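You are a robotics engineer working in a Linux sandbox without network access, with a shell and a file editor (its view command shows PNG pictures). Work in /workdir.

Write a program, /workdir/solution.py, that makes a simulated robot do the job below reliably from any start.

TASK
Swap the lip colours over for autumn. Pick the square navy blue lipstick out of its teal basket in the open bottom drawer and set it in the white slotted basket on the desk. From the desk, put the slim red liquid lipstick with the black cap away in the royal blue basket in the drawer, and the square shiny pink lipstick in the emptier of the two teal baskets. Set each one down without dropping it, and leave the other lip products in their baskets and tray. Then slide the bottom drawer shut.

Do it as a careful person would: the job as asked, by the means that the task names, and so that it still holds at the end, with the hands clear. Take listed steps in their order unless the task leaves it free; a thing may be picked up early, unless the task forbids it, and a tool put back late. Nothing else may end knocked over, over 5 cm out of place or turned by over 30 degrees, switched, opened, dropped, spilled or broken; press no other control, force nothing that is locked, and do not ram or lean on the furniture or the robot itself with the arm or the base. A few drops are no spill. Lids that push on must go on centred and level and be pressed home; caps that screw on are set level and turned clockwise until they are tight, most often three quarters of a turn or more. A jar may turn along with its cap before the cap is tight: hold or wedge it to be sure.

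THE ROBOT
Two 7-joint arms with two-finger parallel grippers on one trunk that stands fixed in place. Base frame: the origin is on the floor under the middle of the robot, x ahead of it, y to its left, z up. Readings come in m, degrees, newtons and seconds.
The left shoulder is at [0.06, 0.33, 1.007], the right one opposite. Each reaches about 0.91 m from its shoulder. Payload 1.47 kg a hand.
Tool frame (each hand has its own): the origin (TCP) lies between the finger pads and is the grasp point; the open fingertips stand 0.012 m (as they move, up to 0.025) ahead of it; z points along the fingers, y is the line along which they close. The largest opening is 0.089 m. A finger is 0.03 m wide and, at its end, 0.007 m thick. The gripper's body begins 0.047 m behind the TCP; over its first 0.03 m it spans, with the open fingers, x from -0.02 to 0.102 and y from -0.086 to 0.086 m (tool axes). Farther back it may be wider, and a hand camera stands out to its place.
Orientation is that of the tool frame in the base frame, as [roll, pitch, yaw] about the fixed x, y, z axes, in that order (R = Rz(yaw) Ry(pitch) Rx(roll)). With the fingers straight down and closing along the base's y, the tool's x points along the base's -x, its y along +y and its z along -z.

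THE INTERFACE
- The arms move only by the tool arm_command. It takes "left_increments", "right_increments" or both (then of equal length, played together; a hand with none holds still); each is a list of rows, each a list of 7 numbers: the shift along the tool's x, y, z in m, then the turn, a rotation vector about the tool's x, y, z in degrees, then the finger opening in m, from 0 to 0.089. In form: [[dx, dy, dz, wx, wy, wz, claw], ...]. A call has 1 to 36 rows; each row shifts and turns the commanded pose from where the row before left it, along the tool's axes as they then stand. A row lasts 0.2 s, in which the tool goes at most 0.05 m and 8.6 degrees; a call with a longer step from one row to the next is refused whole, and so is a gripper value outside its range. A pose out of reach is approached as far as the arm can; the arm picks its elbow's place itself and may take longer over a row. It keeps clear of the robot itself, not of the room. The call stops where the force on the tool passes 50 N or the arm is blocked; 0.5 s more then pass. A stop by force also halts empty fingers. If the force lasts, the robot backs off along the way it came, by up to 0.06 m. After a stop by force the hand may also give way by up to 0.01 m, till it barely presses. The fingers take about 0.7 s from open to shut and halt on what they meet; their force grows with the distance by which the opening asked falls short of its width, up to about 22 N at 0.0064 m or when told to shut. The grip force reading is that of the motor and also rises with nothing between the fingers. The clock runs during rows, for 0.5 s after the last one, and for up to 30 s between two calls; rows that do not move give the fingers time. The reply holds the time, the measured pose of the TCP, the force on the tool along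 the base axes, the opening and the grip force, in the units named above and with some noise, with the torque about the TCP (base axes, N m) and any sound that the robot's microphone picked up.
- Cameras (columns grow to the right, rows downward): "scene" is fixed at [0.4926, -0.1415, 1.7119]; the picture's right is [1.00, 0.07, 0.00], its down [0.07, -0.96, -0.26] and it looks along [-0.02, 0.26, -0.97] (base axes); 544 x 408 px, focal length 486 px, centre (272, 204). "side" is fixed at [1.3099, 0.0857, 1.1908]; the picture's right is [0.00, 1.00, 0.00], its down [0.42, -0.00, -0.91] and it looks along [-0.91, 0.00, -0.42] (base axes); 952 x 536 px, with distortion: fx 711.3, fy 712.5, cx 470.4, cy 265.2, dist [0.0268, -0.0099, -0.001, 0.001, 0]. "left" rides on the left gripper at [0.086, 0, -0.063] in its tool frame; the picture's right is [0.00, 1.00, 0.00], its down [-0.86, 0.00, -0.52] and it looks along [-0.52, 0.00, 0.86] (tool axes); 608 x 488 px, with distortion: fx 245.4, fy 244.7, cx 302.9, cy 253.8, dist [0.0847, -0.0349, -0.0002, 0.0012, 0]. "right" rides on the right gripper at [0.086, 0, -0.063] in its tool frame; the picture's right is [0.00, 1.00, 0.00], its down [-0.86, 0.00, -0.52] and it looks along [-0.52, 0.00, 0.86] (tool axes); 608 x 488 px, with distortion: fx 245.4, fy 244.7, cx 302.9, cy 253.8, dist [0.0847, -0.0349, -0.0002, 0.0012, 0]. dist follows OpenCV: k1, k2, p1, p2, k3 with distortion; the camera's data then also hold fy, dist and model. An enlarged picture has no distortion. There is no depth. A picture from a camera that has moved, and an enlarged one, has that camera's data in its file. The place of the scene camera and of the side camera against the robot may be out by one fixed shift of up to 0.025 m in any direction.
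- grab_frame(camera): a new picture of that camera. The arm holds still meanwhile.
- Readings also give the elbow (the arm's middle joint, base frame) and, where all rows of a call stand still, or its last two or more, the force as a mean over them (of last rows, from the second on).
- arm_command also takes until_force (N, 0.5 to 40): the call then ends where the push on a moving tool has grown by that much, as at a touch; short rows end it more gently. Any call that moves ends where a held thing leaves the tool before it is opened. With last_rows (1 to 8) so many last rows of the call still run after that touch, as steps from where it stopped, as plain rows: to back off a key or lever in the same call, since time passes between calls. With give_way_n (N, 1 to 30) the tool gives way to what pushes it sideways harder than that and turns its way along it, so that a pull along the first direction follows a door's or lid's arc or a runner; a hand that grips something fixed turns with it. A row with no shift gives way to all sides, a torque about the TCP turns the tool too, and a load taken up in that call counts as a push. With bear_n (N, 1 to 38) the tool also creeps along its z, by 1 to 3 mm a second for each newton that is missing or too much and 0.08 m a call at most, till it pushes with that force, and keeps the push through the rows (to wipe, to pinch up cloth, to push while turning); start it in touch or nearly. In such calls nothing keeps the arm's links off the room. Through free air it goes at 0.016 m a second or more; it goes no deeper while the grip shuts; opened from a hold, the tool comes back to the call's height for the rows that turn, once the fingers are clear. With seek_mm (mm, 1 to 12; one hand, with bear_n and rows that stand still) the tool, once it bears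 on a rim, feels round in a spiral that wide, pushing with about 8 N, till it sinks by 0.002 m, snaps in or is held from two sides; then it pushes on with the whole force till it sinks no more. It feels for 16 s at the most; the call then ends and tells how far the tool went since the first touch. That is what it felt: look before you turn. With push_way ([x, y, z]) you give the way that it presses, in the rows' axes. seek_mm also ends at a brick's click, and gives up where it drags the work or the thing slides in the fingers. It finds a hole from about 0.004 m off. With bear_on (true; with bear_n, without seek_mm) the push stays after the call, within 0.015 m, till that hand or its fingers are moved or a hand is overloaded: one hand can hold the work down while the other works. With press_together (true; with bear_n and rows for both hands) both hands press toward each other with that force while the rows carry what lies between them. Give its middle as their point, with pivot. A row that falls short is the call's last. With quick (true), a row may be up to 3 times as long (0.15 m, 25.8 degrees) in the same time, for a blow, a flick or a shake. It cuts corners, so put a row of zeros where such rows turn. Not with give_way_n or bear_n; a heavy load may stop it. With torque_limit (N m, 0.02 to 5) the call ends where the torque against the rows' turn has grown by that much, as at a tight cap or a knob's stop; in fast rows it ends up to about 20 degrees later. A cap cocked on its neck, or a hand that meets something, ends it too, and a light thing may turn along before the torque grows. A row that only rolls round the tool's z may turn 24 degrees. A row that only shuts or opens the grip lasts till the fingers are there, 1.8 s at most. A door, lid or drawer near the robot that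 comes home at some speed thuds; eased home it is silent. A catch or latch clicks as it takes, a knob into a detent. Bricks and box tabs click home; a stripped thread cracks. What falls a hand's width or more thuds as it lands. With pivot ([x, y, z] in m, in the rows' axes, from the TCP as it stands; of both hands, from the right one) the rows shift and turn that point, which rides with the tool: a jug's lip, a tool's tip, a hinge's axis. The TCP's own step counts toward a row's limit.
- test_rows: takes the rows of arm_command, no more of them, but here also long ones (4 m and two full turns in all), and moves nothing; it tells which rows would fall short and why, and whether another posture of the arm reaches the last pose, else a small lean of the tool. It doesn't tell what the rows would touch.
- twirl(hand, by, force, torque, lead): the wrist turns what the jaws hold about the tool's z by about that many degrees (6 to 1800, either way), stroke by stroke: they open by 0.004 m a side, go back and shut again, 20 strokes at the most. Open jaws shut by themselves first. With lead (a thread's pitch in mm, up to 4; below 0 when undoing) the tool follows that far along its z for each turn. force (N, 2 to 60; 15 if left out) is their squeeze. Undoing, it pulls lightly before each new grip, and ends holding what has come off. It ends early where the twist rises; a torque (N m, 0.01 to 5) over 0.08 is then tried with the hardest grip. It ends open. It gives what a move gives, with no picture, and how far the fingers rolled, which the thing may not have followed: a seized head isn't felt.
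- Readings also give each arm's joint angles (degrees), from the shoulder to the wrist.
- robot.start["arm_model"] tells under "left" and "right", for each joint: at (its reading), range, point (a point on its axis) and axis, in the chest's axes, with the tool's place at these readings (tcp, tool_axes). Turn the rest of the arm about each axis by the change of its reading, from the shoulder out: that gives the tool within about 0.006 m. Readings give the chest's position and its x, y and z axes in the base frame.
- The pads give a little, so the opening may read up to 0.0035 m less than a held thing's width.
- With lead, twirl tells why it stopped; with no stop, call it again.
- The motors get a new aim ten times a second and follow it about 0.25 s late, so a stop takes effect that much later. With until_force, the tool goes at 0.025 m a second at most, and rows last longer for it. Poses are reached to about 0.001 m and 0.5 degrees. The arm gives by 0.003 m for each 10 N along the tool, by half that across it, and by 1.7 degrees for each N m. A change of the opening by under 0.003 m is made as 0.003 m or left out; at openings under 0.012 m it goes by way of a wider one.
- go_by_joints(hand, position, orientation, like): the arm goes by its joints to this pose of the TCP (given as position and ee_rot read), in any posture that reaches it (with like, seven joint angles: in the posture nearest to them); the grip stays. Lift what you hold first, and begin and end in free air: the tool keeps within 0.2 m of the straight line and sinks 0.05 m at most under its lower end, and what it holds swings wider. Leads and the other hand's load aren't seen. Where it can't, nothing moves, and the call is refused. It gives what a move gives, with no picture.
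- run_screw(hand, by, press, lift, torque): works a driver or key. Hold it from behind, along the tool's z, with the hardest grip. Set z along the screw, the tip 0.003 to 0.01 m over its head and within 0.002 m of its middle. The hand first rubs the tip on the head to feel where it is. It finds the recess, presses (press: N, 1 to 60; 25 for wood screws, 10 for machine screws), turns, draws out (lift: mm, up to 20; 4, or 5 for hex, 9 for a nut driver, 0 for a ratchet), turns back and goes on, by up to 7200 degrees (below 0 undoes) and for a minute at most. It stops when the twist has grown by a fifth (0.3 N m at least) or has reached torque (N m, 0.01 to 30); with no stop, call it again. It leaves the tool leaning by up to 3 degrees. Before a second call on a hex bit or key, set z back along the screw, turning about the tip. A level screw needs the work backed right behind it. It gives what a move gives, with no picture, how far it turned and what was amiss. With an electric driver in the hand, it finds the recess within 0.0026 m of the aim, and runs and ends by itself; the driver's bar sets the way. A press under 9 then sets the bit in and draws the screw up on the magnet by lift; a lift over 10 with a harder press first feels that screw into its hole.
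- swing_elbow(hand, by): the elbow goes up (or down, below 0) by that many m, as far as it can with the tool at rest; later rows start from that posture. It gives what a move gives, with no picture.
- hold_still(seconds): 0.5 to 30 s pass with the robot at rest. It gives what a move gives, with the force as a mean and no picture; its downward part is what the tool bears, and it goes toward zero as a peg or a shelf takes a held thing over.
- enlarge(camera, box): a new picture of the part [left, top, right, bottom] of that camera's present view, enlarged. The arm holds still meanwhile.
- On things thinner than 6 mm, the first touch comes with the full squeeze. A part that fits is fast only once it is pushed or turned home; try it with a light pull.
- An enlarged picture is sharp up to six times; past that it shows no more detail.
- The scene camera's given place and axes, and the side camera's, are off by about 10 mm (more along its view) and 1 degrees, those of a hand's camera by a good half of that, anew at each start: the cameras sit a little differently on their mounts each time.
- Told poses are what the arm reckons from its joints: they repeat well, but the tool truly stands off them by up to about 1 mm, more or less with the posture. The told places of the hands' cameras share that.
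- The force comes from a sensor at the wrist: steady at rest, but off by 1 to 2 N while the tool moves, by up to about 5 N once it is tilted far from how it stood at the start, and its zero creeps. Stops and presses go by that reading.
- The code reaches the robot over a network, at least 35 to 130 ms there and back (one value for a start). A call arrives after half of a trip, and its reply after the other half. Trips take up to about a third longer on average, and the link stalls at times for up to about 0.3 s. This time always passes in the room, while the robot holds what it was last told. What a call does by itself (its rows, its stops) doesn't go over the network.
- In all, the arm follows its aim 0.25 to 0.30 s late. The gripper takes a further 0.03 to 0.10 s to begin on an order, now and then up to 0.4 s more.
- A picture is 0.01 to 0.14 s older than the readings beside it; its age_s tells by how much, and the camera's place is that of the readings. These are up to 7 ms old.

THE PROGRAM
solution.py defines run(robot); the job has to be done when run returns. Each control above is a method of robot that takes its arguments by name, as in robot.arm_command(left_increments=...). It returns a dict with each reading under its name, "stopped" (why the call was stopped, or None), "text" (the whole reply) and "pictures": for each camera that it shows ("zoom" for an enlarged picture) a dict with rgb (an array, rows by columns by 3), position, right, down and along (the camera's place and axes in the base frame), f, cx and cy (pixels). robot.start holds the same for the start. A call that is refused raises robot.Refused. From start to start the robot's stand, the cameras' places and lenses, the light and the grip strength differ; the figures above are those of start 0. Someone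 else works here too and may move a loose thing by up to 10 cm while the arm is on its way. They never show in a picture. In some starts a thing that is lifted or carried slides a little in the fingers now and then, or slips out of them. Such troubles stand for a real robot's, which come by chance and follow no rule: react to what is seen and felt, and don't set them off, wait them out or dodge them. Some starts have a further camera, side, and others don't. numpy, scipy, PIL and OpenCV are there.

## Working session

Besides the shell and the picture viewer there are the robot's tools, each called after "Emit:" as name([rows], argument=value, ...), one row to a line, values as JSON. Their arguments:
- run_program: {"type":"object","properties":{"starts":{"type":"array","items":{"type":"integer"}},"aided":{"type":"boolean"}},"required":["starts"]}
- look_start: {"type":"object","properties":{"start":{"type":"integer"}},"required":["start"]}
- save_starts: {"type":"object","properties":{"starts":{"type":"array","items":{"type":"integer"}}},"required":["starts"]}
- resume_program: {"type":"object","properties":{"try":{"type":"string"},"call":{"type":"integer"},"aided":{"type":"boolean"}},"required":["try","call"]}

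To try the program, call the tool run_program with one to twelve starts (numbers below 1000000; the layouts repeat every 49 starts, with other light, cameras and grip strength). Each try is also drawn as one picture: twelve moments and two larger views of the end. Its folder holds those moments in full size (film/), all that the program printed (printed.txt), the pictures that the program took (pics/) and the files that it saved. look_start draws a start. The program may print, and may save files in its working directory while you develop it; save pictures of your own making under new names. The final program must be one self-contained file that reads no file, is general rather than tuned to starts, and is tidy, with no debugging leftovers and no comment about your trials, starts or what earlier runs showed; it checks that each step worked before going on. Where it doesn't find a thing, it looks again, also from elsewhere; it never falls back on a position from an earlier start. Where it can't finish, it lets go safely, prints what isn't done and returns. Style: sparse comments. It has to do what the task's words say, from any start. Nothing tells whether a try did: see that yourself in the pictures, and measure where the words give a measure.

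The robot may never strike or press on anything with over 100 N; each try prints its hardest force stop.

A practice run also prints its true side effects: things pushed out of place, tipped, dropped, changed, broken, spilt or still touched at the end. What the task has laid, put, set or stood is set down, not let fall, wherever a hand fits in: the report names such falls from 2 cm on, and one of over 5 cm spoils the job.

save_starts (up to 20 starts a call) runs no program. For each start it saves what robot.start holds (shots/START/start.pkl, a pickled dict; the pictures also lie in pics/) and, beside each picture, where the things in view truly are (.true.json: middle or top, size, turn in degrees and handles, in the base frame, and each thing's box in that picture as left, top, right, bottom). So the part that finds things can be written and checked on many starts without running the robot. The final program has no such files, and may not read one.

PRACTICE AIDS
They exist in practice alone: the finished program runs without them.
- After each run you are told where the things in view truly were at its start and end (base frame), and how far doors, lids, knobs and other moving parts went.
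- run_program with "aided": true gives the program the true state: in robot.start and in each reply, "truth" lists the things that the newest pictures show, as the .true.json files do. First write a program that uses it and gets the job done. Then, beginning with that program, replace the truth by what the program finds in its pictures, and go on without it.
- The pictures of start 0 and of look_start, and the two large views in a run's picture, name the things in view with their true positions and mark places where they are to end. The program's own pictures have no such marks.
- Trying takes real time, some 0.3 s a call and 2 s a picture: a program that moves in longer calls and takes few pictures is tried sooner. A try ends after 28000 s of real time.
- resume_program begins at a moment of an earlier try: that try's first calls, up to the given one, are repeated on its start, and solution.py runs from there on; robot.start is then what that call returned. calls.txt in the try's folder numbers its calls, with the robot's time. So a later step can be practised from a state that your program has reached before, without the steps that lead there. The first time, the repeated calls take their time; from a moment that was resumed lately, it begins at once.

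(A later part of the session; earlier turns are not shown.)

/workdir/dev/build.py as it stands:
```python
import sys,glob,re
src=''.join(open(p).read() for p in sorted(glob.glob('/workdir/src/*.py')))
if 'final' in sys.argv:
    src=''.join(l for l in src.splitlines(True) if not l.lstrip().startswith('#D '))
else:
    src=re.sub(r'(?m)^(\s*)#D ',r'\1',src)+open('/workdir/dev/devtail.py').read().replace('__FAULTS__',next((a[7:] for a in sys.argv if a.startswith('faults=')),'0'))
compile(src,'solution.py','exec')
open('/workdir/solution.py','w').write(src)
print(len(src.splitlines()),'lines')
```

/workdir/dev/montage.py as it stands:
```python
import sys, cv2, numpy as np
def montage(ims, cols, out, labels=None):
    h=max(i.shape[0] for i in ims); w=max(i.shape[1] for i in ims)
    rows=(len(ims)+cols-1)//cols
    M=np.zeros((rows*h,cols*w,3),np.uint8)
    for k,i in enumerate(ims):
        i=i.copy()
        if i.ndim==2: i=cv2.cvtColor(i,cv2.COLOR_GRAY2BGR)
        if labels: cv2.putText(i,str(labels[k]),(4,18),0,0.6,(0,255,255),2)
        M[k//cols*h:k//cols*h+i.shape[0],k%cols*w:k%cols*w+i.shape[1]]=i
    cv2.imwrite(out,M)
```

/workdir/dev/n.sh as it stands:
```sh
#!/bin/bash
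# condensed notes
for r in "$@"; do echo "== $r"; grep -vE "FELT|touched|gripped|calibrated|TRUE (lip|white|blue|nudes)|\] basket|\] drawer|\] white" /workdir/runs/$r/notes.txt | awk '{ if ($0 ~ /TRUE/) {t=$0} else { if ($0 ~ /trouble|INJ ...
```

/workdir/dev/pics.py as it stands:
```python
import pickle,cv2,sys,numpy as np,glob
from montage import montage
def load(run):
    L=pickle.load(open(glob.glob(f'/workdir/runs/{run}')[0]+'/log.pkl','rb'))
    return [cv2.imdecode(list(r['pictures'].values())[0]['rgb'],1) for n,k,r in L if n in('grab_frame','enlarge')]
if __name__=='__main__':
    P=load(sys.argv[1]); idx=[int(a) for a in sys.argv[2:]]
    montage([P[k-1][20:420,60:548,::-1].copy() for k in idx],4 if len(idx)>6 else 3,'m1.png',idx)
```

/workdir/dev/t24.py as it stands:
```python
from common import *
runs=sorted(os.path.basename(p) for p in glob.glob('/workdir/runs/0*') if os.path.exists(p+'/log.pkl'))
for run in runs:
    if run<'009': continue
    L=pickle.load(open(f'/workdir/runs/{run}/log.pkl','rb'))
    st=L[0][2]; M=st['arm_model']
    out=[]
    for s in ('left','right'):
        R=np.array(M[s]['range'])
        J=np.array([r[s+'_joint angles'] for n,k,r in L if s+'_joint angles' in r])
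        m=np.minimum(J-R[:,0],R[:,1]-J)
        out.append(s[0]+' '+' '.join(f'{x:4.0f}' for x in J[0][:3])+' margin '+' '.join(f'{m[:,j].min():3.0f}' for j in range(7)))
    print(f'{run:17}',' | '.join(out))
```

Emit:
run_program(starts=[30,44,39,28], aided=true)

```text
start 30: the program ran to its end; ended at 264 s after 89 calls; force stops 0; side effects: none; picture: runs/014_start30/film.png
truly, at the start (base frame, m): navy-cased mocha lipstick middle [0.609, -0.098, 0.74], turned 163.0 degrees; white basket top [0.82, 0.2, 0.722], turned -90.0 degrees; red liquid lipstick middle [0.61, 0.156, 0.728], turned 180.0 degrees; blue basket top [0.643, -0.247, 0.73], turned 179.0 degrees; pink-cased rose lipstick middle [0.68, 0.16, 0.735], turned 180.0 degrees; nudes basket top [0.632, -0.083, 0.73], turned -179.0 degrees; lip drawer middle [0.7, -0.183, 0.747], slid to 0.32 (shut 0.0, open 0.32); red liquid lipstick cap middle [0.61, 0.136, 0.728], turned 180.0 degrees; pink-cased rose lipstick cap middle [0.68, 0.16, 0.767], turned 180.0 degrees; navy-cased mocha lipstick cap middle [0.599, -0.13, 0.74], turned 163.0 degrees; bronze-cased brown lipstick cap middle [0.631, -0.023, 0.739], turned 91.0 degrees; copper lip gloss middle [0.618, -0.237, 0.738], turned 177.0 degrees; blue basket middle [0.643, -0.247, 0.756], turned 179.0 degrees; slim gold-cased sand lipstick cap middle [0.624, -0.041, 0.737], turned 88.0 degrees; hand mirror middle [0.7, -0.47, 1.026], turned -172.0 degrees; copper lip gloss cap middle [0.617, -0.258, 0.738], turned 177.0 degrees
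truly, at the end (base frame, m): navy-cased mocha lipstick middle [0.803, 0.202, 0.732], turned -90.0 degrees; white basket top [0.82, 0.2, 0.722], turned -90.0 degrees; red liquid lipstick middle [0.627, -0.554, 0.754], turned 168.0 degrees; pink-cased rose lipstick middle [0.626, -0.411, 0.745], turned 91.0 degrees; nudes basket top [0.631, -0.403, 0.73], turned -179.0 degrees; lip drawer middle [0.7, -0.503, 0.747], slid to 0.0 (shut 0.0, open 0.32); hand mirror middle [0.7, -0.47, 1.026], turned -172.0 degrees; contour palette lid middle [0.632, -0.61, 0.93], turned to -0.0 degrees (shut 0.0, open 125.0)
truly, parts that move: lip drawer slides from 0 (shut) to 320 (open) mm: 320 at the start, -0 to 320 on the way, 0 at the end; contour palette lid turns from 0 (shut) to 125 (open) degrees: -0 at the start, -0 to -0 on the way, -0 at the end; clear-capped taupe lipstick sleeve turns from 0 (shut) to 540 (open) degrees: 0 at the start, 0 to 0 on the way, 0 at the end; green eyeshadow palette lid turns from 0 (shut) to 125 (open) degrees: -0 at the start, -0 to -0 on the way, -0 at the end

start 44: the program ran to its end; ended at 266 s after 107 calls; force stops 0; side effects: none; picture: runs/014_start44/film.png
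truly, at the start (base frame, m): navy-cased mocha lipstick middle [0.459, -0.148, 0.74], turned 163.0 degrees; white basket top [0.67, 0.15, 0.722], turned -90.0 degrees; red liquid lipstick middle [0.46, 0.106, 0.728], turned 180.0 degrees; blue basket top [0.493, -0.297, 0.73], turned 179.0 degrees; pink-cased rose lipstick middle [0.53, 0.11, 0.735], turned 180.0 degrees; nudes basket top [0.482, -0.132, 0.73], turned -179.0 degrees; lip drawer middle [0.55, -0.233, 0.747], slid to 0.32 (shut 0.0, open 0.32); pink-cased rose lipstick cap middle [0.53, 0.11, 0.767], turned 180.0 degrees; beige concealer middle [0.46, -0.448, 0.928], turned 180.0 degrees; white basket middle [0.67, 0.15, 0.748], turned -90.0 degrees; bronzer compact lid middle [0.535, -0.43, 0.93], turned to -0.0 degrees (shut 0.0, open 125.0); bronzer compact middle [0.535, -0.43, 0.924], turned 180.0 degrees; red liquid lipstick cap middle [0.46, 0.086, 0.728], turned 180.0 degrees; hand mirror middle [0.55, -0.52, 1.026], turned -172.0 degrees; teal-cased black mascara middle [0.475, -0.451, 0.832], turned 180.0 degrees; blush compact middle [0.625, -0.43, 0.924], turned 180.0 degrees
truly, at the end (base frame, m): navy-cased mocha lipstick middle [0.652, 0.152, 0.732], turned -75.0 degrees; white basket top [0.671, 0.15, 0.722], turned -90.0 degrees; red liquid lipstick middle [0.494, -0.602, 0.738], turned 176.0 degrees; pink-cased rose lipstick middle [0.483, -0.461, 0.745], turned -179.0 degrees; lip drawer middle [0.55, -0.553, 0.747], slid to -0.0 (shut 0.0, open 0.32); beige concealer middle [0.46, -0.448, 0.928], turned 180.0 degrees; hand mirror middle [0.55, -0.52, 1.026], turned -172.0 degrees; bronzer compact lid middle [0.535, -0.43, 0.93], turned to -0.0 degrees (shut 0.0, open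 125.0); bronzer compact middle [0.535, -0.43, 0.924], turned 180.0 degrees; face drawer middle [0.55, -0.553, 0.939], slid to 0.0 (shut 0.0, open 0.32); comb middle [0.55, -0.67, 1.022], turned 174.0 degrees; blush compact middle [0.625, -0.43, 0.924], turned 180.0 degrees; pink-cased rose lipstick cap middle [0.483, -0.461, 0.777], turned -179.0 degrees; eye drawer middle [0.55, -0.553, 0.843], slid to 0.0 (shut 0.0, open 0.32); green eyeshadow palette middle [0.585, -0.43, 0.828], turned 180.0 degrees; nudes basket middle [0.482, -0.452, 0.756], turned -179.0 degrees
truly, parts that move: lip drawer slides from 0 (shut) to 320 (open) mm: 320 at the start, -0 to 320 on the way, -0 at the end; bronzer compact lid turns from 0 (shut) to 125 (open) degrees: -0 at the start, -0 to -0 on the way, -0 at the end; face drawer slides from 0 (shut) to 320 (open) mm: 0 at the start, 0 to 0 on the way, 0 at the end; eye drawer slides from 0 (shut) to 320 (open) mm: 0 at the start, 0 to 0 on the way, 0 at the end; clear-capped taupe lipstick sleeve turns from 0 (shut) to 540 (open) degrees: 0 at the start, 0 to 0 on the way, 0 at the end

start 39: the program ran to its end; ended at 251 s after 94 calls; force stops 0; side effects: none; picture: runs/014_start39/film.png
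truly, at the start (base frame, m): navy-cased mocha lipstick middle [0.509, -0.098, 0.74], turned 163.0 degrees; white basket top [0.72, 0.2, 0.722], turned -90.0 degrees; red liquid lipstick middle [0.51, 0.156, 0.728], turned 180.0 degrees; blue basket top [0.543, -0.247, 0.73], turned 179.0 degrees; pink-cased rose lipstick middle [0.58, 0.16, 0.735], turned 180.0 degrees; nudes basket top [0.532, -0.083, 0.73], turned -179.0 degrees; lip drawer middle [0.6, -0.183, 0.747], slid to 0.32 (shut 0.0, open 0.32); gold-cased chestnut lipstick middle [0.619, -0.199, 0.757], turned 177.0 degrees; blue basket middle [0.543, -0.247, 0.756], turned 179.0 degrees; gold-cased chestnut lipstick cap middle [0.617, -0.24, 0.757], turned 177.0 degrees; coral lip gloss middle [0.635, -0.231, 0.757], turned 174.0 degrees; green eyeshadow palette lid middle [0.635, -0.38, 0.834], turned to -0.0 degrees (shut 0.0, open 125.0); teal-cased black mascara middle [0.525, -0.401, 0.832], turned 180.0 degrees; green eyeshadow palette middle [0.635, -0.38, 0.828], turned 180.0 degrees; black-cased dark red lipstick middle [0.563, -0.225, 0.739], turned 177.0 degrees; wine liquid lipstick middle [0.579, -0.237, 0.738], turned 177.0 degrees
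truly, at the end (base frame, m): navy-cased mocha lipstick middle [0.704, 0.2, 0.732], turned -89.0 degrees; white basket top [0.72, 0.2, 0.722], turned -90.0 degrees; red liquid lipstick middle [0.545, -0.549, 0.738], turned 176.0 degrees; pink-cased rose lipstick middle [0.524, -0.411, 0.745], turned -179.0 degrees; nudes basket top [0.532, -0.403, 0.73], turned -179.0 degrees; lip drawer middle [0.6, -0.503, 0.747], slid to -0.0 (shut 0.0, open 0.32); hand mirror middle [0.6, -0.47, 1.026], turned -172.0 degrees; contour palette lid middle [0.532, -0.61, 0.93], turned to -0.0 degrees (shut 0.0, open 125.0); face drawer middle [0.6, -0.503, 0.939], slid to 0.0 (shut 0.0, open 0.32); comb middle [0.6, -0.62, 1.022], turned 174.0 degrees; violet-cased blue mascara middle [0.498, -0.574, 0.833], turned -179.0 degrees; green liquid eyeshadow middle [0.525, -0.578, 0.832], turned 177.0 degrees; pink-cased rose lipstick cap middle [0.524, -0.411, 0.777], turned -179.0 degrees; violet-cased blue mascara cap middle [0.499, -0.597, 0.833], turned -179.0 degrees; gold liquid eyeshadow middle [0.555, -0.557, 0.832], turned -176.0 degrees; eye drawer middle [0.6, -0.503, 0.843], slid to 0.0 (shut 0.0, open 0.32)
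truly, parts that move: lip drawer slides from 0 (shut) to 320 (open) mm: 320 at the start, -0 to 320 on the way, -0 at the end; green eyeshadow palette lid turns from 0 (shut) to 125 (open) degrees: -0 at the start, -0 to -0 on the way, -0 at the end; face drawer slides from 0 (shut) to 320 (open) mm: 0 at the start, 0 to 0 on the way, 0 at the end; contour palette lid turns from 0 (shut) to 125 (open) degrees: -0 at the start, -0 to -0 on the way, -0 at the end; clear-capped taupe lipstick sleeve turns from 0 (shut) to 540 (open) degrees: 0 at the start, 0 to 0 on the way, 0 at the end; eye drawer slides from 0 (shut) to 320 (open) mm: 0 at the start, 0 to 0 on the way, 0 at the end

start 28: the program ran to its end; ended at 252 s after 92 calls; force stops 0; side effects: none; picture: runs/014_start28/film.png
truly, at the start (base frame, m): navy-cased mocha lipstick middle [0.509, 0.002, 0.74], turned 163.0 degrees; white basket top [0.72, 0.3, 0.722], turned -90.0 degrees; red liquid lipstick middle [0.51, 0.256, 0.728], turned 180.0 degrees; blue basket top [0.543, -0.147, 0.73], turned 179.0 degrees; pink-cased rose lipstick middle [0.58, 0.26, 0.735], turned 180.0 degrees; nudes basket top [0.532, 0.017, 0.73], turned -179.0 degrees; lip drawer middle [0.6, -0.083, 0.747], slid to 0.32 (shut 0.0, open 0.32); pink-cased rose lipstick cap middle [0.58, 0.26, 0.767], turned 180.0 degrees; red liquid lipstick cap middle [0.51, 0.236, 0.728], turned 180.0 degrees; beige concealer middle [0.51, -0.298, 0.928], turned 180.0 degrees; bronze-cased brown lipstick cap middle [0.531, 0.078, 0.739], turned 91.0 degrees; bronze-cased brown lipstick middle [0.561, 0.078, 0.739], turned 91.0 degrees; beige concealer cap middle [0.51, -0.319, 0.928], turned 180.0 degrees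; slim gold-cased sand lipstick cap middle [0.524, 0.059, 0.737], turned 88.0 degrees; bronzer compact lid middle [0.585, -0.28, 0.93], turned to -0.0 degrees (shut 0.0, open 125.0); slim gold-cased sand lipstick middle [0.553, 0.058, 0.737], turned 88.0 degrees
truly, at the end (base frame, m): navy-cased mocha lipstick middle [0.722, 0.3, 0.732], turned -90.0 degrees; white basket top [0.72, 0.3, 0.722], turned -90.0 degrees; red liquid lipstick middle [0.532, -0.449, 0.746], turned 177.0 degrees; pink-cased rose lipstick middle [0.524, -0.304, 0.745], turned -178.0 degrees; lip drawer middle [0.6, -0.403, 0.747], slid to -0.0 (shut 0.0, open 0.32); hand mirror middle [0.6, -0.37, 1.026], turned -172.0 degrees; beige concealer cap middle [0.51, -0.319, 0.928], turned 180.0 degrees; beige concealer middle [0.51, -0.298, 0.928], turned 180.0 degrees; comb middle [0.6, -0.52, 1.022], turned 174.0 degrees; face drawer middle [0.6, -0.403, 0.939], slid to 0.0 (shut 0.0, open 0.32); eye drawer middle [0.6, -0.403, 0.843], slid to 0.0 (shut 0.0, open 0.32); pink-cased rose lipstick cap middle [0.524, -0.304, 0.777], turned -178.0 degrees
truly, parts that move: lip drawer slides from 0 (shut) to 320 (open) mm: 320 at the start, -0 to 320 on the way, -0 at the end; bronzer compact lid turns from 0 (shut) to 125 (open) degrees: -0 at the start, -0 to -0 on the way, -0 at the end; blush compact lid turns from 0 (shut) to 125 (open) degrees: -0 at the start, -0 to -0 on the way, -0 at the end; face drawer slides from 0 (shut) to 320 (open) mm: 0 at the start, 0 to 0 on the way, 0 at the end; eye drawer slides from 0 (shut) to 320 (open) mm: 0 at the start, 0 to 0 on the way, 0 at the end; clear-capped taupe lipstick sleeve turns from 0 (shut) to 540 (open) degrees: 0 at the start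, 0 to 0 on the way, 0 at the end; green eyeshadow palette lid turns from 0 (shut) to 125 (open) degrees: -0 at the start, -0 to -0 on the way, -0 at the end
```

```bash
cd /workdir/dev && sed -i "s/if run<'009'/if run<sys.argv[1]/" t24.py && python t24.py 014; cd ..; for r in 30 44 39 28; do echo == $r; grep -E "by joints|stuck|trouble|\] grip|set down|push|anew|INJECT|\] basket" runs/014_start$r/notes.txt | cut -c1-135; done
```

```text
014_start28       l   88  -28  -69 margin  86  71 106  38 104  80  29 | r   52  -21  -16 margin 122  71 160  54 169  80  34
014_start30       l   82  -11  -57 margin  93  41 118  45  88  80  25 | r   96  -29  -63 margin  79  71 112  54 149  80  36
014_start39       l   70  -18  -42 margin 105  61 133  43 125  80  30 | r  -54   27   78 margin  66  50  25  54 101  67  28
014_start44       l  127  -37  -94 margin  48  71  81  53 137  80  38 | r   73  -46  -41 margin 102  61 134  45 126  79  36
== 30
[2 p0 t5] by joints [ -17.3  -45.2   -1.5  127.5   -1.    97.8 -108.4]
[4 p0 t9] by joints [ -17.3  -45.2   -1.6  127.4   -0.9   97.7 -108.6]
[16 p6 t31] INJECT white believed off by (24 -29 0)
[16 p6 t31] grip left cost 11.9 p (613 -95 762) lean [-15. -25.] yaw -106 ext 0.618 open 0.030 hold (9 -0 30)
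[23 p8 t52] gripped 0.0204 27.5 [0.2 0.2 0.2]
[24 p8 t54] set down left cost 1.5 p (824 164 753) lean [26.  9.] yaw 20 ext 0.619 open 0.030 hold (9 -0 29)
[26 p9 t61] basket white 0.13 (-5.4 -1.7 0)
[30 p11 t68] basket anew white (-23.8 29.3 0)
[30 p11 t68] set down left cost 1.1 p (799 200 753) lean [28. -0.] yaw -0 ext 0.573 open 0.030 hold (9 -0 29)
[32 p12 t74] basket white 1.0 (-0.5 -0.2 0)
[38 p13 t88] basket white 1.0 (-0.4 -0.2 0)
[38 p13 t88] INJECT red liquid lipstick believed off by (11 -14 0)
[38 p13 t88] grip left cost 18.1 p (611 106 749) lean [14. 24.] yaw 60 ext 0.515 open 0.039 hold (7 -0 28)
[40 p14 t103] grip left cost 8.1 p (609 172 749) lean [  0. -28.] yaw -90 ext 0.477 open 0.039 hold (19 0 35)
[47 p16 t133] gripped 0.0153 27.6 [ 0.  -0.2  0.5]
[48 p16 t136] set down left cost 3.3 p (630 -211 777) lean [  3. -29.] yaw -101 ext 0.629 open 0.025 hold (20 0 35)
[50 p17 t141] basket blue 1.0 (0.4 -0.3 0)
[56 p18 t154] basket blue 0.97 (-0.5 1.3 0)
[56 p18 t154] INJECT pink lipstick believed off by (-42 42 0)
[56 p18 t154] grip left cost 0.6 p (639 202 765) lean [ 1. 10.] yaw 86 ext 0.524 open 0.044 hold (-1 -0 12)
[58 p19 t163] trouble the pink lipstick is no longer there
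[62 p21 t171] grip left cost 0.6 p (680 159 765) lean [ 0. 10.] yaw 88 ext 0.579 open 0.044 hold (-1 0 12)
[68 p23 t190] gripped 0.02 28.0 [-0.3 -0.6  0.3]
[69 p23 t192] set down left cost 0.8 p (624 -91 773) lean [10.  0.] yaw 1 ext 0.595 open 0.030 hold (-2 0 11)
[71 p24 t197] basket teal 1.0 (-0.5 -0.1 0)
[77 p25 t209] basket teal 1.0 (-0.7 -0.1 0)
[77 p25 t209] push left cost 4.9 p (619 26 771) lean [ 12. -42.] yaw 90 ext 0.467 open 0.000
[89 p25 t264] by joints [ -17.2  -45.2   -1.5  127.4   -1.2   97.8 -108.3]
== 44
[2 p0 t5] by joints [ -17.3  -45.3   -1.3  127.5   -1.1   97.6 -108.2]
[4 p0 t10] by joints [ -17.3  -45.4   -1.3  127.5   -1.1   97.7 -108.4]
[16 p6 t31] INJECT white believed off by (-7 -29 0)
[16 p6 t31] grip left cost 11.6 p (467 -137 763) lean [-13. -17.] yaw -107 ext 0.531 open 0.030 hold (21 0 31)
[23 p8 t51] gripped 0.0203 23.1 [-0.4 -0.1  1.3]
[24 p8 t54] set down left cost 1.0 p (635 115 754) lean [19.  5.] yaw 13 ext 0.474 open 0.030 hold (21 0 30)
[26 p9 t60] basket white 0.13 (2.6 1 0)
[30 p11 t67] basket anew white (7.1 28.7 0)
[30 p11 t67] set down left cost 1.4 p (642 151 754) lean [19.  5.] yaw 15 ext 0.468 open 0.030 hold (21 0 30)
[32 p12 t74] basket white 1.0 (-0.3 0.5 0)
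[38 p13 t88] basket white 1.0 (0.4 0.4 0)
[38 p13 t88] INJECT red liquid lipstick believed off by (-0 -16 0)
[38 p13 t88] grip right cost 3.6 p (452 98 748) lean [ 3. -9.] yaw 109 ext 0.526 open 0.039 hold (-22 0 24)
[40 p13 t102] by joints [ -17.4  -45.3   -1.4  127.6   -1.    97.6 -108.4]
[50 p18 t117] grip right cost 3.9 p (460 119 750) lean [  0. -20.] yaw 91 ext 0.593 open 0.039 hold (-21 0 30)
[57 p20 t138] gripped 0.0151 23.2 [-0.1  0.4  0.2]
[58 p20 t141] set down right cost 0.0 p (494 -266 777) lean [ -0. -20.] yaw 89 ext 0.385 open 0.025 hold (-21 0 29)
[60 p21 t146] basket blue 1.0 (-0.5 0 0)
[66 p22 t158] basket blue 0.96 (-0.5 1.9 0)
[66 p22 t158] INJECT pink lipstick believed off by (-71 -9 0)
[66 p22 t158] grip right cost 0.2 p (460 102 766) lean [0. 0.] yaw 101 ext 0.513 open 0.044 hold (0 0 12)
[68 p23 t162] trouble the pink lipstick is no longer there
[72 p25 t168] grip right cost 0.2 p (530 109 766) lean [0. 0.] yaw 6 ext 0.567 open 0.044 hold (0 0 12)
[78 p27 t184] gripped 0.02 23.4 [-0.1  0.4  0.5]
[79 p27 t187] set down right cost 0.2 p (483 -141 776) lean [0. 0.] yaw 1 ext 0.388 open 0.030 hold (-0 0 12)
[81 p28 t191] basket teal 0.68 (-0 0.4 0)
[85 p30 t197] basket anew teal (-1.2 -0.4 0)
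[92 p31 t214] basket teal 0.62 (1 0.9 0)
[96 p33 t220] basket anew teal (0 0.2 0)
[96 p33 t220] push right cost 1.9 p (467 -24 771) lean [ -0. -42.] yaw 90 ext 0.558 open 0.000
[107 p33 t266] by joints [ -17.3  -45.4   -1.5  127.6   -1.    97.6 -108.8]
== 39
[2 p0 t4] by joints [ -17.3  -45.3   -1.5  127.5   -1.    97.7 -108.8]
[4 p0 t10] by joints [ -17.3  -45.2   -1.5  127.4   -1.    97.8 -108.5]
[16 p6 t32] INJECT white believed off by (-30 -45 0)
[16 p6 t32] grip left cost 11.7 p (515 -87 762) lean [-12. -17.] yaw -106 ext 0.539 open 0.030 hold (21 0 31)
[23 p8 t53] gripped 0.0205 24.8 [ 0.2 -0.1  0.2]
[24 p8 t56] set down left cost 1.0 p (661 145 753) lean [19.  6.] yaw 18 ext 0.491 open 0.030 hold (22 0 31)
[26 p9 t62] basket white 0.27 (2 4.9 0)
[30 p11 t68] basket anew white (29.3 45.6 0)
[30 p11 t68] set down left cost 1.0 p (689 200 753) lean [20. -0.] yaw -0 ext 0.490 open 0.030 hold (22 0 31)
[32 p12 t74] basket white 1.0 (0.3 -0.3 0)
[38 p13 t88] basket white 1.0 (-0 -0.3 0)
[38 p13 t88] INJECT red liquid lipstick believed off by (-85 11 0)
[38 p13 t88] grip left cost 3.0 p (432 164 747) lean [-4. -9.] yaw 65 ext 0.334 open 0.039 hold (-13 -0 22)
[40 p14 t95] trouble the red liquid lipstick is no longer there
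[44 p16 t103] grip left cost 5.6 p (510 168 749) lean [ -0. -20.] yaw 90 ext 0.383 open 0.039 hold (-21 -0 30)
[51 p18 t131] gripped 0.0152 25.2 [ 0.1 -0.3  0.5]
[52 p18 t134] set down left cost 0.9 p (544 -216 777) lean [ -0. -20.] yaw 89 ext 0.596 open 0.025 hold (-20 -0 30)
[54 p19 t139] basket blue 1.0 (-0.4 0 0)
[60 p20 t151] basket blue 1.0 (-0.2 1.3 0)
[60 p20 t151] INJECT pink lipstick believed off by (-28 -43 0)
[60 p20 t151] grip left cost 0.2 p (551 116 765) lean [0. 0.] yaw -50 ext 0.460 open 0.044 hold (0 0 12)
[62 p21 t158] trouble the pink lipstick is no longer there
[66 p23 t163] grip left cost 0.2 p (579 160 765) lean [0. 0.] yaw 12 ext 0.470 open 0.044 hold (0 0 12)
[72 p25 t179] gripped 0.0201 25.4 [1.1 0.4 0. ]
[73 p25 t181] set down left cost 0.2 p (525 -91 776) lean [0. 0.] yaw 1 ext 0.552 open 0.030 hold (-1 0 13)
[75 p26 t186] basket teal 1.0 (-0.2 -0.5 0)
[81 p27 t198] basket teal 1.0 (-0.3 -0.5 0)
[81 p27 t198] push right cost 4.5 p (504 27 771) lean [ 12. -42.] yaw 90 ext 0.587 open 0.000
[83 p27 t205] by joints [ -17.3  -45.3   -1.4  127.4   -1.1   97.9 -108.2]
[94 p27 t251] by joints [ -22.3  -45.3    0.9  127.5    1.1   97.8 -111.6]
== 28
[2 p0 t5] by joints [ -17.2  -44.9   -1.5  127.2   -1.2   98.  -108.4]
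[4 p0 t9] by joints [ -17.4  -45.3   -1.6  127.4   -0.9   97.8 -108.4]
[16 p6 t30] INJECT white believed off by (31 4 0)
[16 p6 t30] grip left cost 11.4 p (516 13 762) lean [-12. -17.] yaw -106 ext 0.489 open 0.030 hold (21 0 31)
[23 p8 t50] gripped 0.0204 27.5 [-0.2  0.2  0. ]
[24 p8 t53] set down left cost 1.0 p (722 300 753) lean [20.  3.] yaw 8 ext 0.510 open 0.030 hold (20 0 30)
[26 p9 t59] basket white 0.53 (0 -3.7 0)
[30 p11 t65] basket anew white (-30.9 -3.6 0)
[30 p11 t65] set down left cost 1.4 p (709 301 753) lean [20.  0.] yaw 0 ext 0.496 open 0.030 hold (20 0 30)
[32 p12 t71] basket white 1.0 (0 -0.2 0)
[38 p13 t85] basket white 1.0 (0.1 -0.2 0)
[38 p13 t85] INJECT red liquid lipstick believed off by (-73 -30 0)
[38 p13 t85] grip left cost 3.4 p (432 229 745) lean [0. 0.] yaw 104 ext 0.310 open 0.039 hold (-22 -0 17)
[40 p14 t96] trouble the red liquid lipstick is no longer there
[44 p16 t105] grip left cost 5.2 p (508 260 748) lean [ 7. -0.] yaw 90 ext 0.349 open 0.039 hold (-22 0 21)
[51 p18 t133] gripped 0.0152 28.2 [ 0.3 -0.6  3.7]
[52 p18 t136] set down left cost 2.3 p (526 -124 776) lean [ 8. -0.] yaw 89 ext 0.551 open 0.025 hold (-22 0 21)
[54 p19 t141] basket blue 0.95 (-0.9 -0.4 0)
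[60 p20 t154] basket blue 1.0 (-1 0.6 0)
[60 p20 t154] INJECT pink lipstick believed off by (-29 -19 0)
[60 p20 t154] grip left cost 0.2 p (550 240 765) lean [0. 0.] yaw -45 ext 0.422 open 0.044 hold (0 0 12)
[62 p21 t160] trouble the pink lipstick is no longer there
[66 p23 t166] grip left cost 0.2 p (579 259 765) lean [0. 0.] yaw -73 ext 0.448 open 0.044 hold (0 0 12)
[72 p25 t179] gripped 0.02 27.7 [-0.1  0.5  0.1]
[73 p25 t182] set down left cost 0.5 p (524 19 776) lean [0. 0.] yaw -89 ext 0.484 open 0.030 hold (1 0 13)
[75 p26 t186] basket teal 1.0 (0 0.2 0)
[81 p27 t199] basket teal 1.0 (0.1 0.1 0)
[81 p27 t199] push left cost 2.8 p (515 126 770) lean [  0. -42.] yaw 90 ext 0.384 open 0.000
[92 p27 t252] by joints [ -17.1  -45.1   -1.6  127.3   -1.2   97.8 -108.5]
```

```bash
cd /workdir && python dev/build.py faults=2
```

```text
1683 lines
```

Emit:
run_program(starts=[31,32,33,48], aided=true)

```text
start 31: the program ran to its end; ended at 414 s after 182 calls; force stops 0; side effects: none; picture: runs/015_start31/film.png
truly, at the start (base frame, m): navy-cased mocha lipstick middle [0.459, -0.148, 0.74], turned 163.0 degrees; white basket top [0.67, 0.15, 0.722], turned -90.0 degrees; red liquid lipstick middle [0.46, 0.106, 0.728], turned 180.0 degrees; blue basket top [0.493, -0.297, 0.73], turned 179.0 degrees; pink-cased rose lipstick middle [0.53, 0.11, 0.735], turned 180.0 degrees; nudes basket top [0.482, -0.132, 0.73], turned -179.0 degrees; lip drawer middle [0.55, -0.233, 0.747], slid to 0.32 (shut 0.0, open 0.32); pink-cased rose lipstick cap middle [0.53, 0.11, 0.767], turned 180.0 degrees; beige concealer middle [0.46, -0.448, 0.928], turned 180.0 degrees; white basket middle [0.67, 0.15, 0.748], turned -90.0 degrees; bronzer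 compact lid middle [0.535, -0.43, 0.93], turned to -0.0 degrees (shut 0.0, open 125.0); bronzer compact middle [0.535, -0.43, 0.924], turned 180.0 degrees; hand mirror middle [0.55, -0.52, 1.026], turned -172.0 degrees; red liquid lipstick cap middle [0.46, 0.086, 0.728], turned 180.0 degrees; teal-cased black mascara middle [0.475, -0.451, 0.832], turned 180.0 degrees; blush compact lid middle [0.625, -0.43, 0.93], turned to -0.0 degrees (shut 0.0, open 125.0)
truly, at the end (base frame, m): navy-cased mocha lipstick middle [0.671, 0.16, 0.732], turned -180.0 degrees; white basket top [0.67, 0.15, 0.722], turned -90.0 degrees; red liquid lipstick middle [0.498, -0.636, 0.746], turned -6.0 degrees; pink-cased rose lipstick middle [0.476, -0.474, 0.745], turned -137.0 degrees; lip drawer middle [0.55, -0.553, 0.747], slid to -0.0 (shut 0.0, open 0.32); beige concealer middle [0.46, -0.448, 0.928], turned 180.0 degrees; hand mirror middle [0.55, -0.52, 1.026], turned -172.0 degrees; bronzer compact lid middle [0.535, -0.43, 0.93], turned to -0.0 degrees (shut 0.0, open 125.0); face drawer middle [0.55, -0.553, 0.939], slid to 0.0 (shut 0.0, open 0.32); comb middle [0.55, -0.67, 1.022], turned 174.0 degrees; blush compact lid middle [0.625, -0.43, 0.93], turned to -0.0 degrees (shut 0.0, open 125.0); pink-cased rose lipstick cap middle [0.476, -0.474, 0.777], turned -137.0 degrees; eye drawer middle [0.55, -0.553, 0.843], slid to 0.0 (shut 0.0, open 0.32); green eyeshadow palette lid middle [0.585, -0.43, 0.834], turned to -0.0 degrees (shut 0.0, open 125.0); nudes basket middle [0.484, -0.466, 0.756], turned 178.0 degrees; slim gold-cased sand lipstick cap middle [0.478, -0.421, 0.737], turned 88.0 degrees
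truly, parts that move: lip drawer slides from 0 (shut) to 320 (open) mm: 320 at the start, -0 to 320 on the way, -0 at the end; bronzer compact lid turns from 0 (shut) to 125 (open) degrees: -0 at the start, -0 to -0 on the way, -0 at the end; blush compact lid turns from 0 (shut) to 125 (open) degrees: -0 at the start, -0 to -0 on the way, -0 at the end; face drawer slides from 0 (shut) to 320 (open) mm: 0 at the start, 0 to 0 on the way, 0 at the end; eye drawer slides from 0 (shut) to 320 (open) mm: 0 at the start, 0 to 0 on the way, 0 at the end; green eyeshadow palette lid turns from 0 (shut) to 125 (open) degrees: -0 at the start, -0 to -0 on the way, -0 at the end; clear-capped taupe lipstick sleeve turns from 0 (shut) to 540 (open) degrees: 0 at the start, 0 to 0 on the way, 0 at the end; foundation pump slides from 0 (shut) to 5 (open) mm: -0 at the start, -0 to -0 on the way, -0 at the end

start 32: the program ran to its end; ended at 366 s after 140 calls; force stops 0; side effects: none; picture: runs/015_start32/film.png
truly, at the start (base frame, m): navy-cased mocha lipstick middle [0.459, -0.098, 0.74], turned 163.0 degrees; white basket top [0.67, 0.2, 0.722], turned -90.0 degrees; red liquid lipstick middle [0.46, 0.156, 0.728], turned 180.0 degrees; blue basket top [0.493, -0.247, 0.73], turned 179.0 degrees; pink-cased rose lipstick middle [0.53, 0.16, 0.735], turned 180.0 degrees; nudes basket top [0.482, -0.082, 0.73], turned -179.0 degrees; lip drawer middle [0.55, -0.183, 0.747], slid to 0.32 (shut 0.0, open 0.32); beige concealer middle [0.46, -0.398, 0.928], turned 180.0 degrees; bronzer compact lid middle [0.535, -0.38, 0.93], turned to -0.0 degrees (shut 0.0, open 125.0); bronzer compact middle [0.535, -0.38, 0.924], turned 180.0 degrees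; pink-cased rose lipstick cap middle [0.53, 0.16, 0.767], turned 180.0 degrees; red liquid lipstick cap middle [0.46, 0.136, 0.728], turned 180.0 degrees; hand mirror middle [0.55, -0.47, 1.026], turned -172.0 degrees; blush compact lid middle [0.625, -0.38, 0.93], turned to -0.0 degrees (shut 0.0, open 125.0); teal-cased black mascara middle [0.475, -0.401, 0.832], turned 180.0 degrees; nude lip liner middle [0.448, -0.415, 0.828], turned 180.0 degrees
truly, at the end (base frame, m): navy-cased mocha lipstick middle [0.659, 0.2, 0.732], turned -176.0 degrees; white basket top [0.67, 0.2, 0.722], turned -90.0 degrees; red liquid lipstick middle [0.472, -0.264, 0.738], turned -1.0 degrees; blue basket top [0.493, -0.247, 0.73], turned 179.0 degrees; pink-cased rose lipstick middle [0.499, 0.007, 0.811], turned -178.0 degrees; nudes basket top [0.481, -0.082, 0.73], turned -179.0 degrees; lip drawer middle [0.55, -0.183, 0.747], slid to 0.32 (shut 0.0, open 0.32); hand mirror middle [0.55, -0.47, 1.026], turned -172.0 degrees; beige concealer middle [0.46, -0.398, 0.928], turned 180.0 degrees; bronzer compact lid middle [0.535, -0.38, 0.93], turned to -0.0 degrees (shut 0.0, open 125.0); face drawer middle [0.55, -0.503, 0.939], slid to 0.0 (shut 0.0, open 0.32); nude lip liner middle [0.448, -0.415, 0.828], turned 180.0 degrees; comb middle [0.55, -0.62, 1.022], turned 174.0 degrees; blush compact lid middle [0.625, -0.38, 0.93], turned to -0.0 degrees (shut 0.0, open 125.0); eye drawer middle [0.55, -0.503, 0.843], slid to 0.0 (shut 0.0, open 0.32); green eyeshadow palette lid middle [0.585, -0.38, 0.834], turned to -0.0 degrees (shut 0.0, open 125.0)
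truly, parts that move: lip drawer slides from 0 (shut) to 320 (open) mm: 320 at the start, 320 to 320 on the way, 320 at the end; bronzer compact lid turns from 0 (shut) to 125 (open) degrees: -0 at the start, -0 to -0 on the way, -0 at the end; blush compact lid turns from 0 (shut) to 125 (open) degrees: -0 at the start, -0 to -0 on the way, -0 at the end; face drawer slides from 0 (shut) to 320 (open) mm: 0 at the start, 0 to 0 on the way, 0 at the end; clear-capped taupe lipstick sleeve turns from 0 (shut) to 540 (open) degrees: 0 at the start, 0 to 0 on the way, 0 at the end; eye drawer slides from 0 (shut) to 320 (open) mm: 0 at the start, 0 to 0 on the way, 0 at the end; green eyeshadow palette lid turns from 0 (shut) to 125 (open) degrees: -0 at the start, -0 to -0 on the way, -0 at the end
Not done: putting the pink lipstick in the emptier teal basket, shutting the drawer (the pink lipstick could not be put in its place: there is no room to grip the pink lipstick).

start 33: the program ran to its end; ended at 233 s after 83 calls; force stops 0; side effects: none; picture: runs/015_start33/film.png
truly, at the start (base frame, m): navy-cased mocha lipstick middle [0.609, -0.098, 0.74], turned 163.0 degrees; white basket top [0.82, 0.2, 0.722], turned -90.0 degrees; red liquid lipstick middle [0.61, 0.156, 0.728], turned 180.0 degrees; blue basket top [0.643, -0.247, 0.73], turned 179.0 degrees; pink-cased rose lipstick middle [0.68, 0.16, 0.735], turned 180.0 degrees; nudes basket top [0.632, -0.083, 0.73], turned -179.0 degrees; lip drawer middle [0.7, -0.183, 0.747], slid to 0.32 (shut 0.0, open 0.32); pink-cased rose lipstick cap middle [0.68, 0.16, 0.767], turned 180.0 degrees; red liquid lipstick cap middle [0.61, 0.136, 0.728], turned 180.0 degrees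; bronzer compact lid middle [0.685, -0.38, 0.93], turned to -0.0 degrees (shut 0.0, open 125.0); navy-cased mocha lipstick cap middle [0.599, -0.13, 0.74], turned 163.0 degrees; copper lip gloss middle [0.618, -0.237, 0.738], turned 177.0 degrees; nudes basket middle [0.632, -0.083, 0.756], turned -179.0 degrees; blue basket middle [0.643, -0.247, 0.756], turned 179.0 degrees; hand mirror middle [0.7, -0.47, 1.026], turned -172.0 degrees; copper lip gloss cap middle [0.617, -0.258, 0.738], turned 177.0 degrees
truly, at the end (base frame, m): navy-cased mocha lipstick middle [0.593, -0.042, 0.74], turned 93.0 degrees; white basket top [0.82, 0.2, 0.722], turned -90.0 degrees; red liquid lipstick middle [0.61, 0.156, 0.728], turned 180.0 degrees; blue basket top [0.643, -0.247, 0.73], turned 179.0 degrees; pink-cased rose lipstick middle [0.68, 0.16, 0.735], turned 180.0 degrees; nudes basket top [0.632, -0.082, 0.73], turned -178.0 degrees; lip drawer middle [0.7, -0.183, 0.747], slid to 0.32 (shut 0.0, open 0.32); hand mirror middle [0.7, -0.47, 1.026], turned -172.0 degrees; nude lip liner middle [0.598, -0.415, 0.828], turned 180.0 degrees
truly, parts that move: lip drawer slides from 0 (shut) to 320 (open) mm: 320 at the start, 320 to 320 on the way, 320 at the end; bronzer compact lid turns from 0 (shut) to 125 (open) degrees: -0 at the start, -0 to -0 on the way, -0 at the end; clear-capped taupe lipstick sleeve turns from 0 (shut) to 540 (open) degrees: 0 at the start, 0 to 0 on the way, 0 at the end
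Not done: putting the navy lipstick in the white basket, putting the red liquid lipstick in the blue basket, putting the pink lipstick in the emptier teal basket, shutting the drawer (the navy lipstick could not be put in its place: there is no room to grip the navy lipstick).

start 48: the program ran to its end; ended at 316 s after 118 calls; force stops 0; side effects: none; picture: runs/015_start48/film.png
truly, at the start (base frame, m): navy-cased mocha lipstick middle [0.509, -0.098, 0.74], turned 163.0 degrees; white basket top [0.72, 0.2, 0.722], turned -90.0 degrees; red liquid lipstick middle [0.51, 0.156, 0.728], turned 180.0 degrees; blue basket top [0.543, -0.247, 0.73], turned 179.0 degrees; pink-cased rose lipstick middle [0.58, 0.16, 0.735], turned 180.0 degrees; nudes basket top [0.532, -0.083, 0.73], turned -179.0 degrees; lip drawer middle [0.6, -0.183, 0.747], slid to 0.32 (shut 0.0, open 0.32); beige concealer middle [0.51, -0.398, 0.928], turned 180.0 degrees; bronzer compact lid middle [0.585, -0.38, 0.93], turned to -0.0 degrees (shut 0.0, open 125.0); navy-cased mocha lipstick cap middle [0.499, -0.13, 0.74], turned 163.0 degrees; blue basket middle [0.543, -0.247, 0.756], turned 179.0 degrees; copper lip gloss middle [0.518, -0.237, 0.738], turned 177.0 degrees; plum liquid lipstick middle [0.539, -0.237, 0.738], turned 177.0 degrees; nudes basket middle [0.532, -0.083, 0.756], turned -179.0 degrees; black-cased dark red lipstick middle [0.563, -0.225, 0.739], turned 177.0 degrees; teal-cased black mascara middle [0.525, -0.401, 0.832], turned 180.0 degrees
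truly, at the end (base frame, m): navy-cased mocha lipstick middle [0.72, 0.216, 0.732], turned 180.0 degrees; white basket top [0.721, 0.199, 0.722], turned -90.0 degrees; red liquid lipstick middle [0.539, -0.55, 0.738], turned 177.0 degrees; pink-cased rose lipstick middle [0.524, -0.403, 0.745], turned -179.0 degrees; lip drawer middle [0.6, -0.503, 0.747], slid to 0.0 (shut 0.0, open 0.32); beige concealer middle [0.51, -0.398, 0.928], turned 180.0 degrees; hand mirror middle [0.6, -0.47, 1.026], turned -172.0 degrees; bronzer compact lid middle [0.585, -0.38, 0.93], turned to -0.0 degrees (shut 0.0, open 125.0); nude lip liner middle [0.498, -0.415, 0.828], turned 180.0 degrees; face drawer middle [0.6, -0.503, 0.939], slid to 0.0 (shut 0.0, open 0.32); teal-cased black mascara middle [0.525, -0.401, 0.832], turned 180.0 degrees; comb middle [0.6, -0.62, 1.022], turned 174.0 degrees; pink-cased rose lipstick cap middle [0.524, -0.403, 0.777], turned -179.0 degrees; eye drawer middle [0.6, -0.503, 0.843], slid to 0.0 (shut 0.0, open 0.32); blush compact lid middle [0.675, -0.38, 0.93], turned to -0.0 degrees (shut 0.0, open 125.0)
truly, parts that move: lip drawer slides from 0 (shut) to 320 (open) mm: 320 at the start, -0 to 320 on the way, 0 at the end; bronzer compact lid turns from 0 (shut) to 125 (open) degrees: -0 at the start, -0 to -0 on the way, -0 at the end; pressed foundation compact lid turns from 0 (shut) to 125 (open) degrees: -0 at the start, -0 to -0 on the way, -0 at the end; face drawer slides from 0 (shut) to 320 (open) mm: 0 at the start, 0 to 0 on the way, 0 at the end; eye drawer slides from 0 (shut) to 320 (open) mm: 0 at the start, 0 to 0 on the way, 0 at the end; clear-capped taupe lipstick sleeve turns from 0 (shut) to 540 (open) degrees: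 0 at the start, 0 to 0 on the way, 0 at the end; green eyeshadow palette lid turns from 0 (shut) to 125 (open) degrees: -0 at the start, -0 to -0 on the way, -0 at the end; blush compact lid turns from 0 (shut) to 125 (open) degrees: -0 at the start, -0 to -0 on the way, -0 at the end
```

```bash
cd /workdir && W=170 dev/n.sh 015_start33 | head -24; W=170 dev/n.sh 015_start32 | sed -n '/INJECT slip pink/,$p' | head -14;  W=150 dev/n.sh 015_start31 | grep -E "trouble|INJECT|TRUE|grip |anew"
```

```text
== 015_start33
[16 p6 t30] recognise red liquid 8 ['L(610.2 138.9 726.8) h90 q0.75', 'L(610.3 138.9 726.8) h90 q0.75', 'L(610.1 178.9 726.8) h-90 q0.76', 'L(610.1 178.9 726.8) h-90 q0.7
[16 p6 t30] recognise pink 59 ['U(680.7 160.5 751.8) h-3 q0.66', 'U(680.7 160.5 751.8) h-3 q0.65', 'U(680.6 160.4 751.8) h-2 q0.65', 'U(680.7 160.5 751.8) h87 q0.65']
[16 p6 t30] grip left cost 11.7 p (614 -94 762) lean [-14. -25.] yaw -105 ext 0.617 open 0.030 hold (9 0 30)
[18 p7 t39] confirm L(604.5 -114 739.3) h73 q0.77 -> L(604.6 -114.6 739.3) h73 q0.89
[20 p8 t43] confirm L(604.6 -114.6 739.3) h73 q0.89 -> L(604.7 -114 739.3) h74 q0.89
[24 p8 t53] set down left cost 1.1 p (799 201 753) lean [28.  0.] yaw 0 ext 0.573 open 0.030 hold (8 0 30)
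[24 p8 t53]    TRUE navy (616 -90 839) 162.0 90 
[24 p8 t53] INJECT slip navy (2, 0.3)
[25 p8 t58]    stopped: the held thing left the tool (injected)
[25 p8 t58]    TRUE navy (593 -42 740) 93.0 90 
[25 p8 t58] trouble the navy slipped out of the fingers
[33 p12 t69] recognise navy 315 ['L(593.9 -56.8 747.1) h96 q0.72', 'L(594 -56.7 747.1) h96 q0.72', 'L(593.9 -56.8 747.1) h96 q0.72', 'L(594 -56.7 747.1) h96 q0.72']
[33 p12 t69] trouble there is no room to grip the navy
[41 p16 t93] recognise navy 336 ['L(594.1 -56.4 749.2) h97 q0.72', 'L(594.1 -56.4 749.3) h97 q0.72', 'L(594.1 -56.4 749.3) h97 q0.72', 'L(594.1 -56.4 749.2) h97 q0.72']
[41 p16 t93] trouble there is no room to grip the navy
[49 p20 t117] recognise navy 357 ['L(593.8 -56.1 748.5) h96 q0.72', 'L(593.8 -56.1 748.5) h96 q0.72', 'L(593.8 -56.1 748.5) h96 q0.72', 'L(594 -56.3 745.8) h97 q0.72']
[49 p20 t117] trouble there is no room to grip the navy
[57 p24 t141] recognise navy 420 ['L(593.6 -56.3 747.3) h96 q0.71', 'L(593.6 -56.3 747.3) h96 q0.71', 'L(593.6 -56.3 747.3) h96 q0.71', 'L(593.6 -56.3 747.3) h96 q0.71']
[57 p24 t141] trouble there is no room to grip the navy
[65 p28 t166] recognise navy 399 ['L(594.5 -56.3 745.9) h97 q0.73', 'L(594.4 -56.2 748.6) h97 q0.72', 'L(594.4 -56.2 748.5) h97 q0.72', 'L(594.4 -56.3 748.5) h97 q0.72']
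[65 p28 t166] trouble there is no room to grip the navy
[73 p32 t190] recognise navy 462 ['L(594.3 -56.5 745.1) h97 q0.72', 'L(594.1 -56.3 747.8) h97 q0.72', 'L(594.1 -56.3 747.8) h97 q0.72', 'L(594.1 -56.3 747.7) h97 q0.72']
[73 p32 t190] trouble there is no room to grip the navy
[81 p24 t199] INJECT slip pink (2, 0.8)
[82 p24 t204]    stopped: the held thing left the tool (injected)
[82 p24 t204]    TRUE pink (499 7 811) -178.0 0 
[82 p24 t204] trouble the pink slipped out of the fingers
[90 p28 t214] recognise pink 348 ['L(455.1 -231.8 732.1) h93 q0.61', 'L(455.1 -231.8 732.1) h93 q0.61', 'L(455.1 -231.8 732.1) h93 q0.61', 'L(455.1 -231.8 732) h93 q0.61'
[90 p28 t214] trouble there is no room to grip the pink
[98 p32 t237] recognise pink 348 ['L(454.5 -232.4 731.1) h94 q0.62', 'L(454.5 -232.4 731.1) h94 q0.62', 'L(454.5 -232.5 731) h94 q0.62', 'L(454.5 -232.4 731.1) h94 q0.62'
[98 p32 t237] trouble there is no room to grip the pink
[106 p36 t259] recognise pink 390 ['L(455 -232 731.9) h93 q0.61', 'L(455 -232 731.9) h93 q0.61', 'L(455 -232 731.9) h93 q0.61', 'L(455 -232 731.9) h93 q0.61']
[106 p36 t259] trouble there is no room to grip the pink
[114 p40 t282] recognise pink 411 ['L(454.6 -232.2 731.5) h94 q0.64', 'L(454.6 -232.3 731.6) h94 q0.64', 'L(454.6 -232.2 731.6) h94 q0.64', 'L(454.6 -232.2 731.6) h94 q0.
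[114 p40 t282] trouble there is no room to grip the pink
[122 p44 t304] recognise pink 390 ['L(455 -232.2 731.3) h93 q0.60', 'L(455 -232.1 731.3) h93 q0.60', 'L(455 -232.1 731.3) h93 q0.60', 'L(455 -232.1 731.3) h93 q0.60']
[122 p44 t304] trouble there is no room to grip the pink
[16 p6 t29] grip left cost 11.9 p (467 -137 762) lean [-13. -17.] yaw -107 ext 0.531 open 0.030 hold (21 0 31)
[24 p8 t52]    TRUE navy (464 -144 839) 164.0 90 
[24 p8 t52] INJECT slip navy (2, 0.8)
[25 p8 t59]    TRUE navy (587 73 730) -119.0 90 
[25 p8 t59] trouble the navy slipped out of the fingers
[29 p10 t65] grip left cost 7.4 p (612 55 752) lean [-3. 17.] yaw -25 ext 0.589 open 0.030 hold (-10 0 25)
[45 p14 t105] grip right cost 5.4 p (461 120 749) lean [ -0. -20.] yaw 90 ext 0.595 open 0.039 hold (-21 0 30)
[63 p20 t148]    TRUE red liquid (460 114 838) 179.0 90 
[63 p20 t148] INJECT slip red liquid (2, 0.33)
[64 p20 t152]    TRUE red liquid (466 5 758) 180.0 41 
[64 p20 t152] trouble the red liquid slipped out of the fingers
[88 p32 t194] grip right cost 4.8 p (450 -9 749) lean [ -6. -19.] yaw 73 ext 0.505 open 0.039 hold (-21 -0 30)
[90 p33 t200] grip right cost 16.8 p (462 -20 749) lean [  1. -28.] yaw 91 ext 0.513 open 0.039 hold (-31 0 41)
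[92 p34 t206] grip right cost 15.1 p (471 -17 750) lean [ -0. -28.] yaw 90 ext 0.523 open 0.031 hold (-31 0 42)
[106 p37 t237]    TRUE red liquid (501 -150 749) 178.0 74 
[120 p44 t256] grip right cost 4.4 p (501 -177 775) lean [ 0. 10.] yaw -91 ext 0.378 open 0.031 hold (-7 0 24)
[136 p48 t298] grip right cost 0.2 p (530 110 765) lean [0. 0.] yaw 91 ext 0.568 open 0.044 hold (0 0 12)
[142 p50 t313]    TRUE pink (531 110 735) -178.0 0 
[142 p50 t313] INJECT slip pink (1, 0.28)
[143 p50 t315] trouble the right arm did not get through: the held thing left the tool (injected)
[150 p51 t330] grip right cost 0.2 p (552 84 765) lean [0. 0.] yaw 0 ext 0.567 open 0.044 hold (0 0 12)
```

```bash
cd /workdir/dev && python - <<'EOF'
from pics import *
A=load('015_start33'); B=load('015_start32')
montage([p[20:420,60:548,::-1].copy() for p in (A[-1],A[-2],A[-3],B[-1],B[-2],B[-3])],3,'m1.png',['33a','33b','33c','32a','32b','32c'])
EOF
```

```text
(no output)
```

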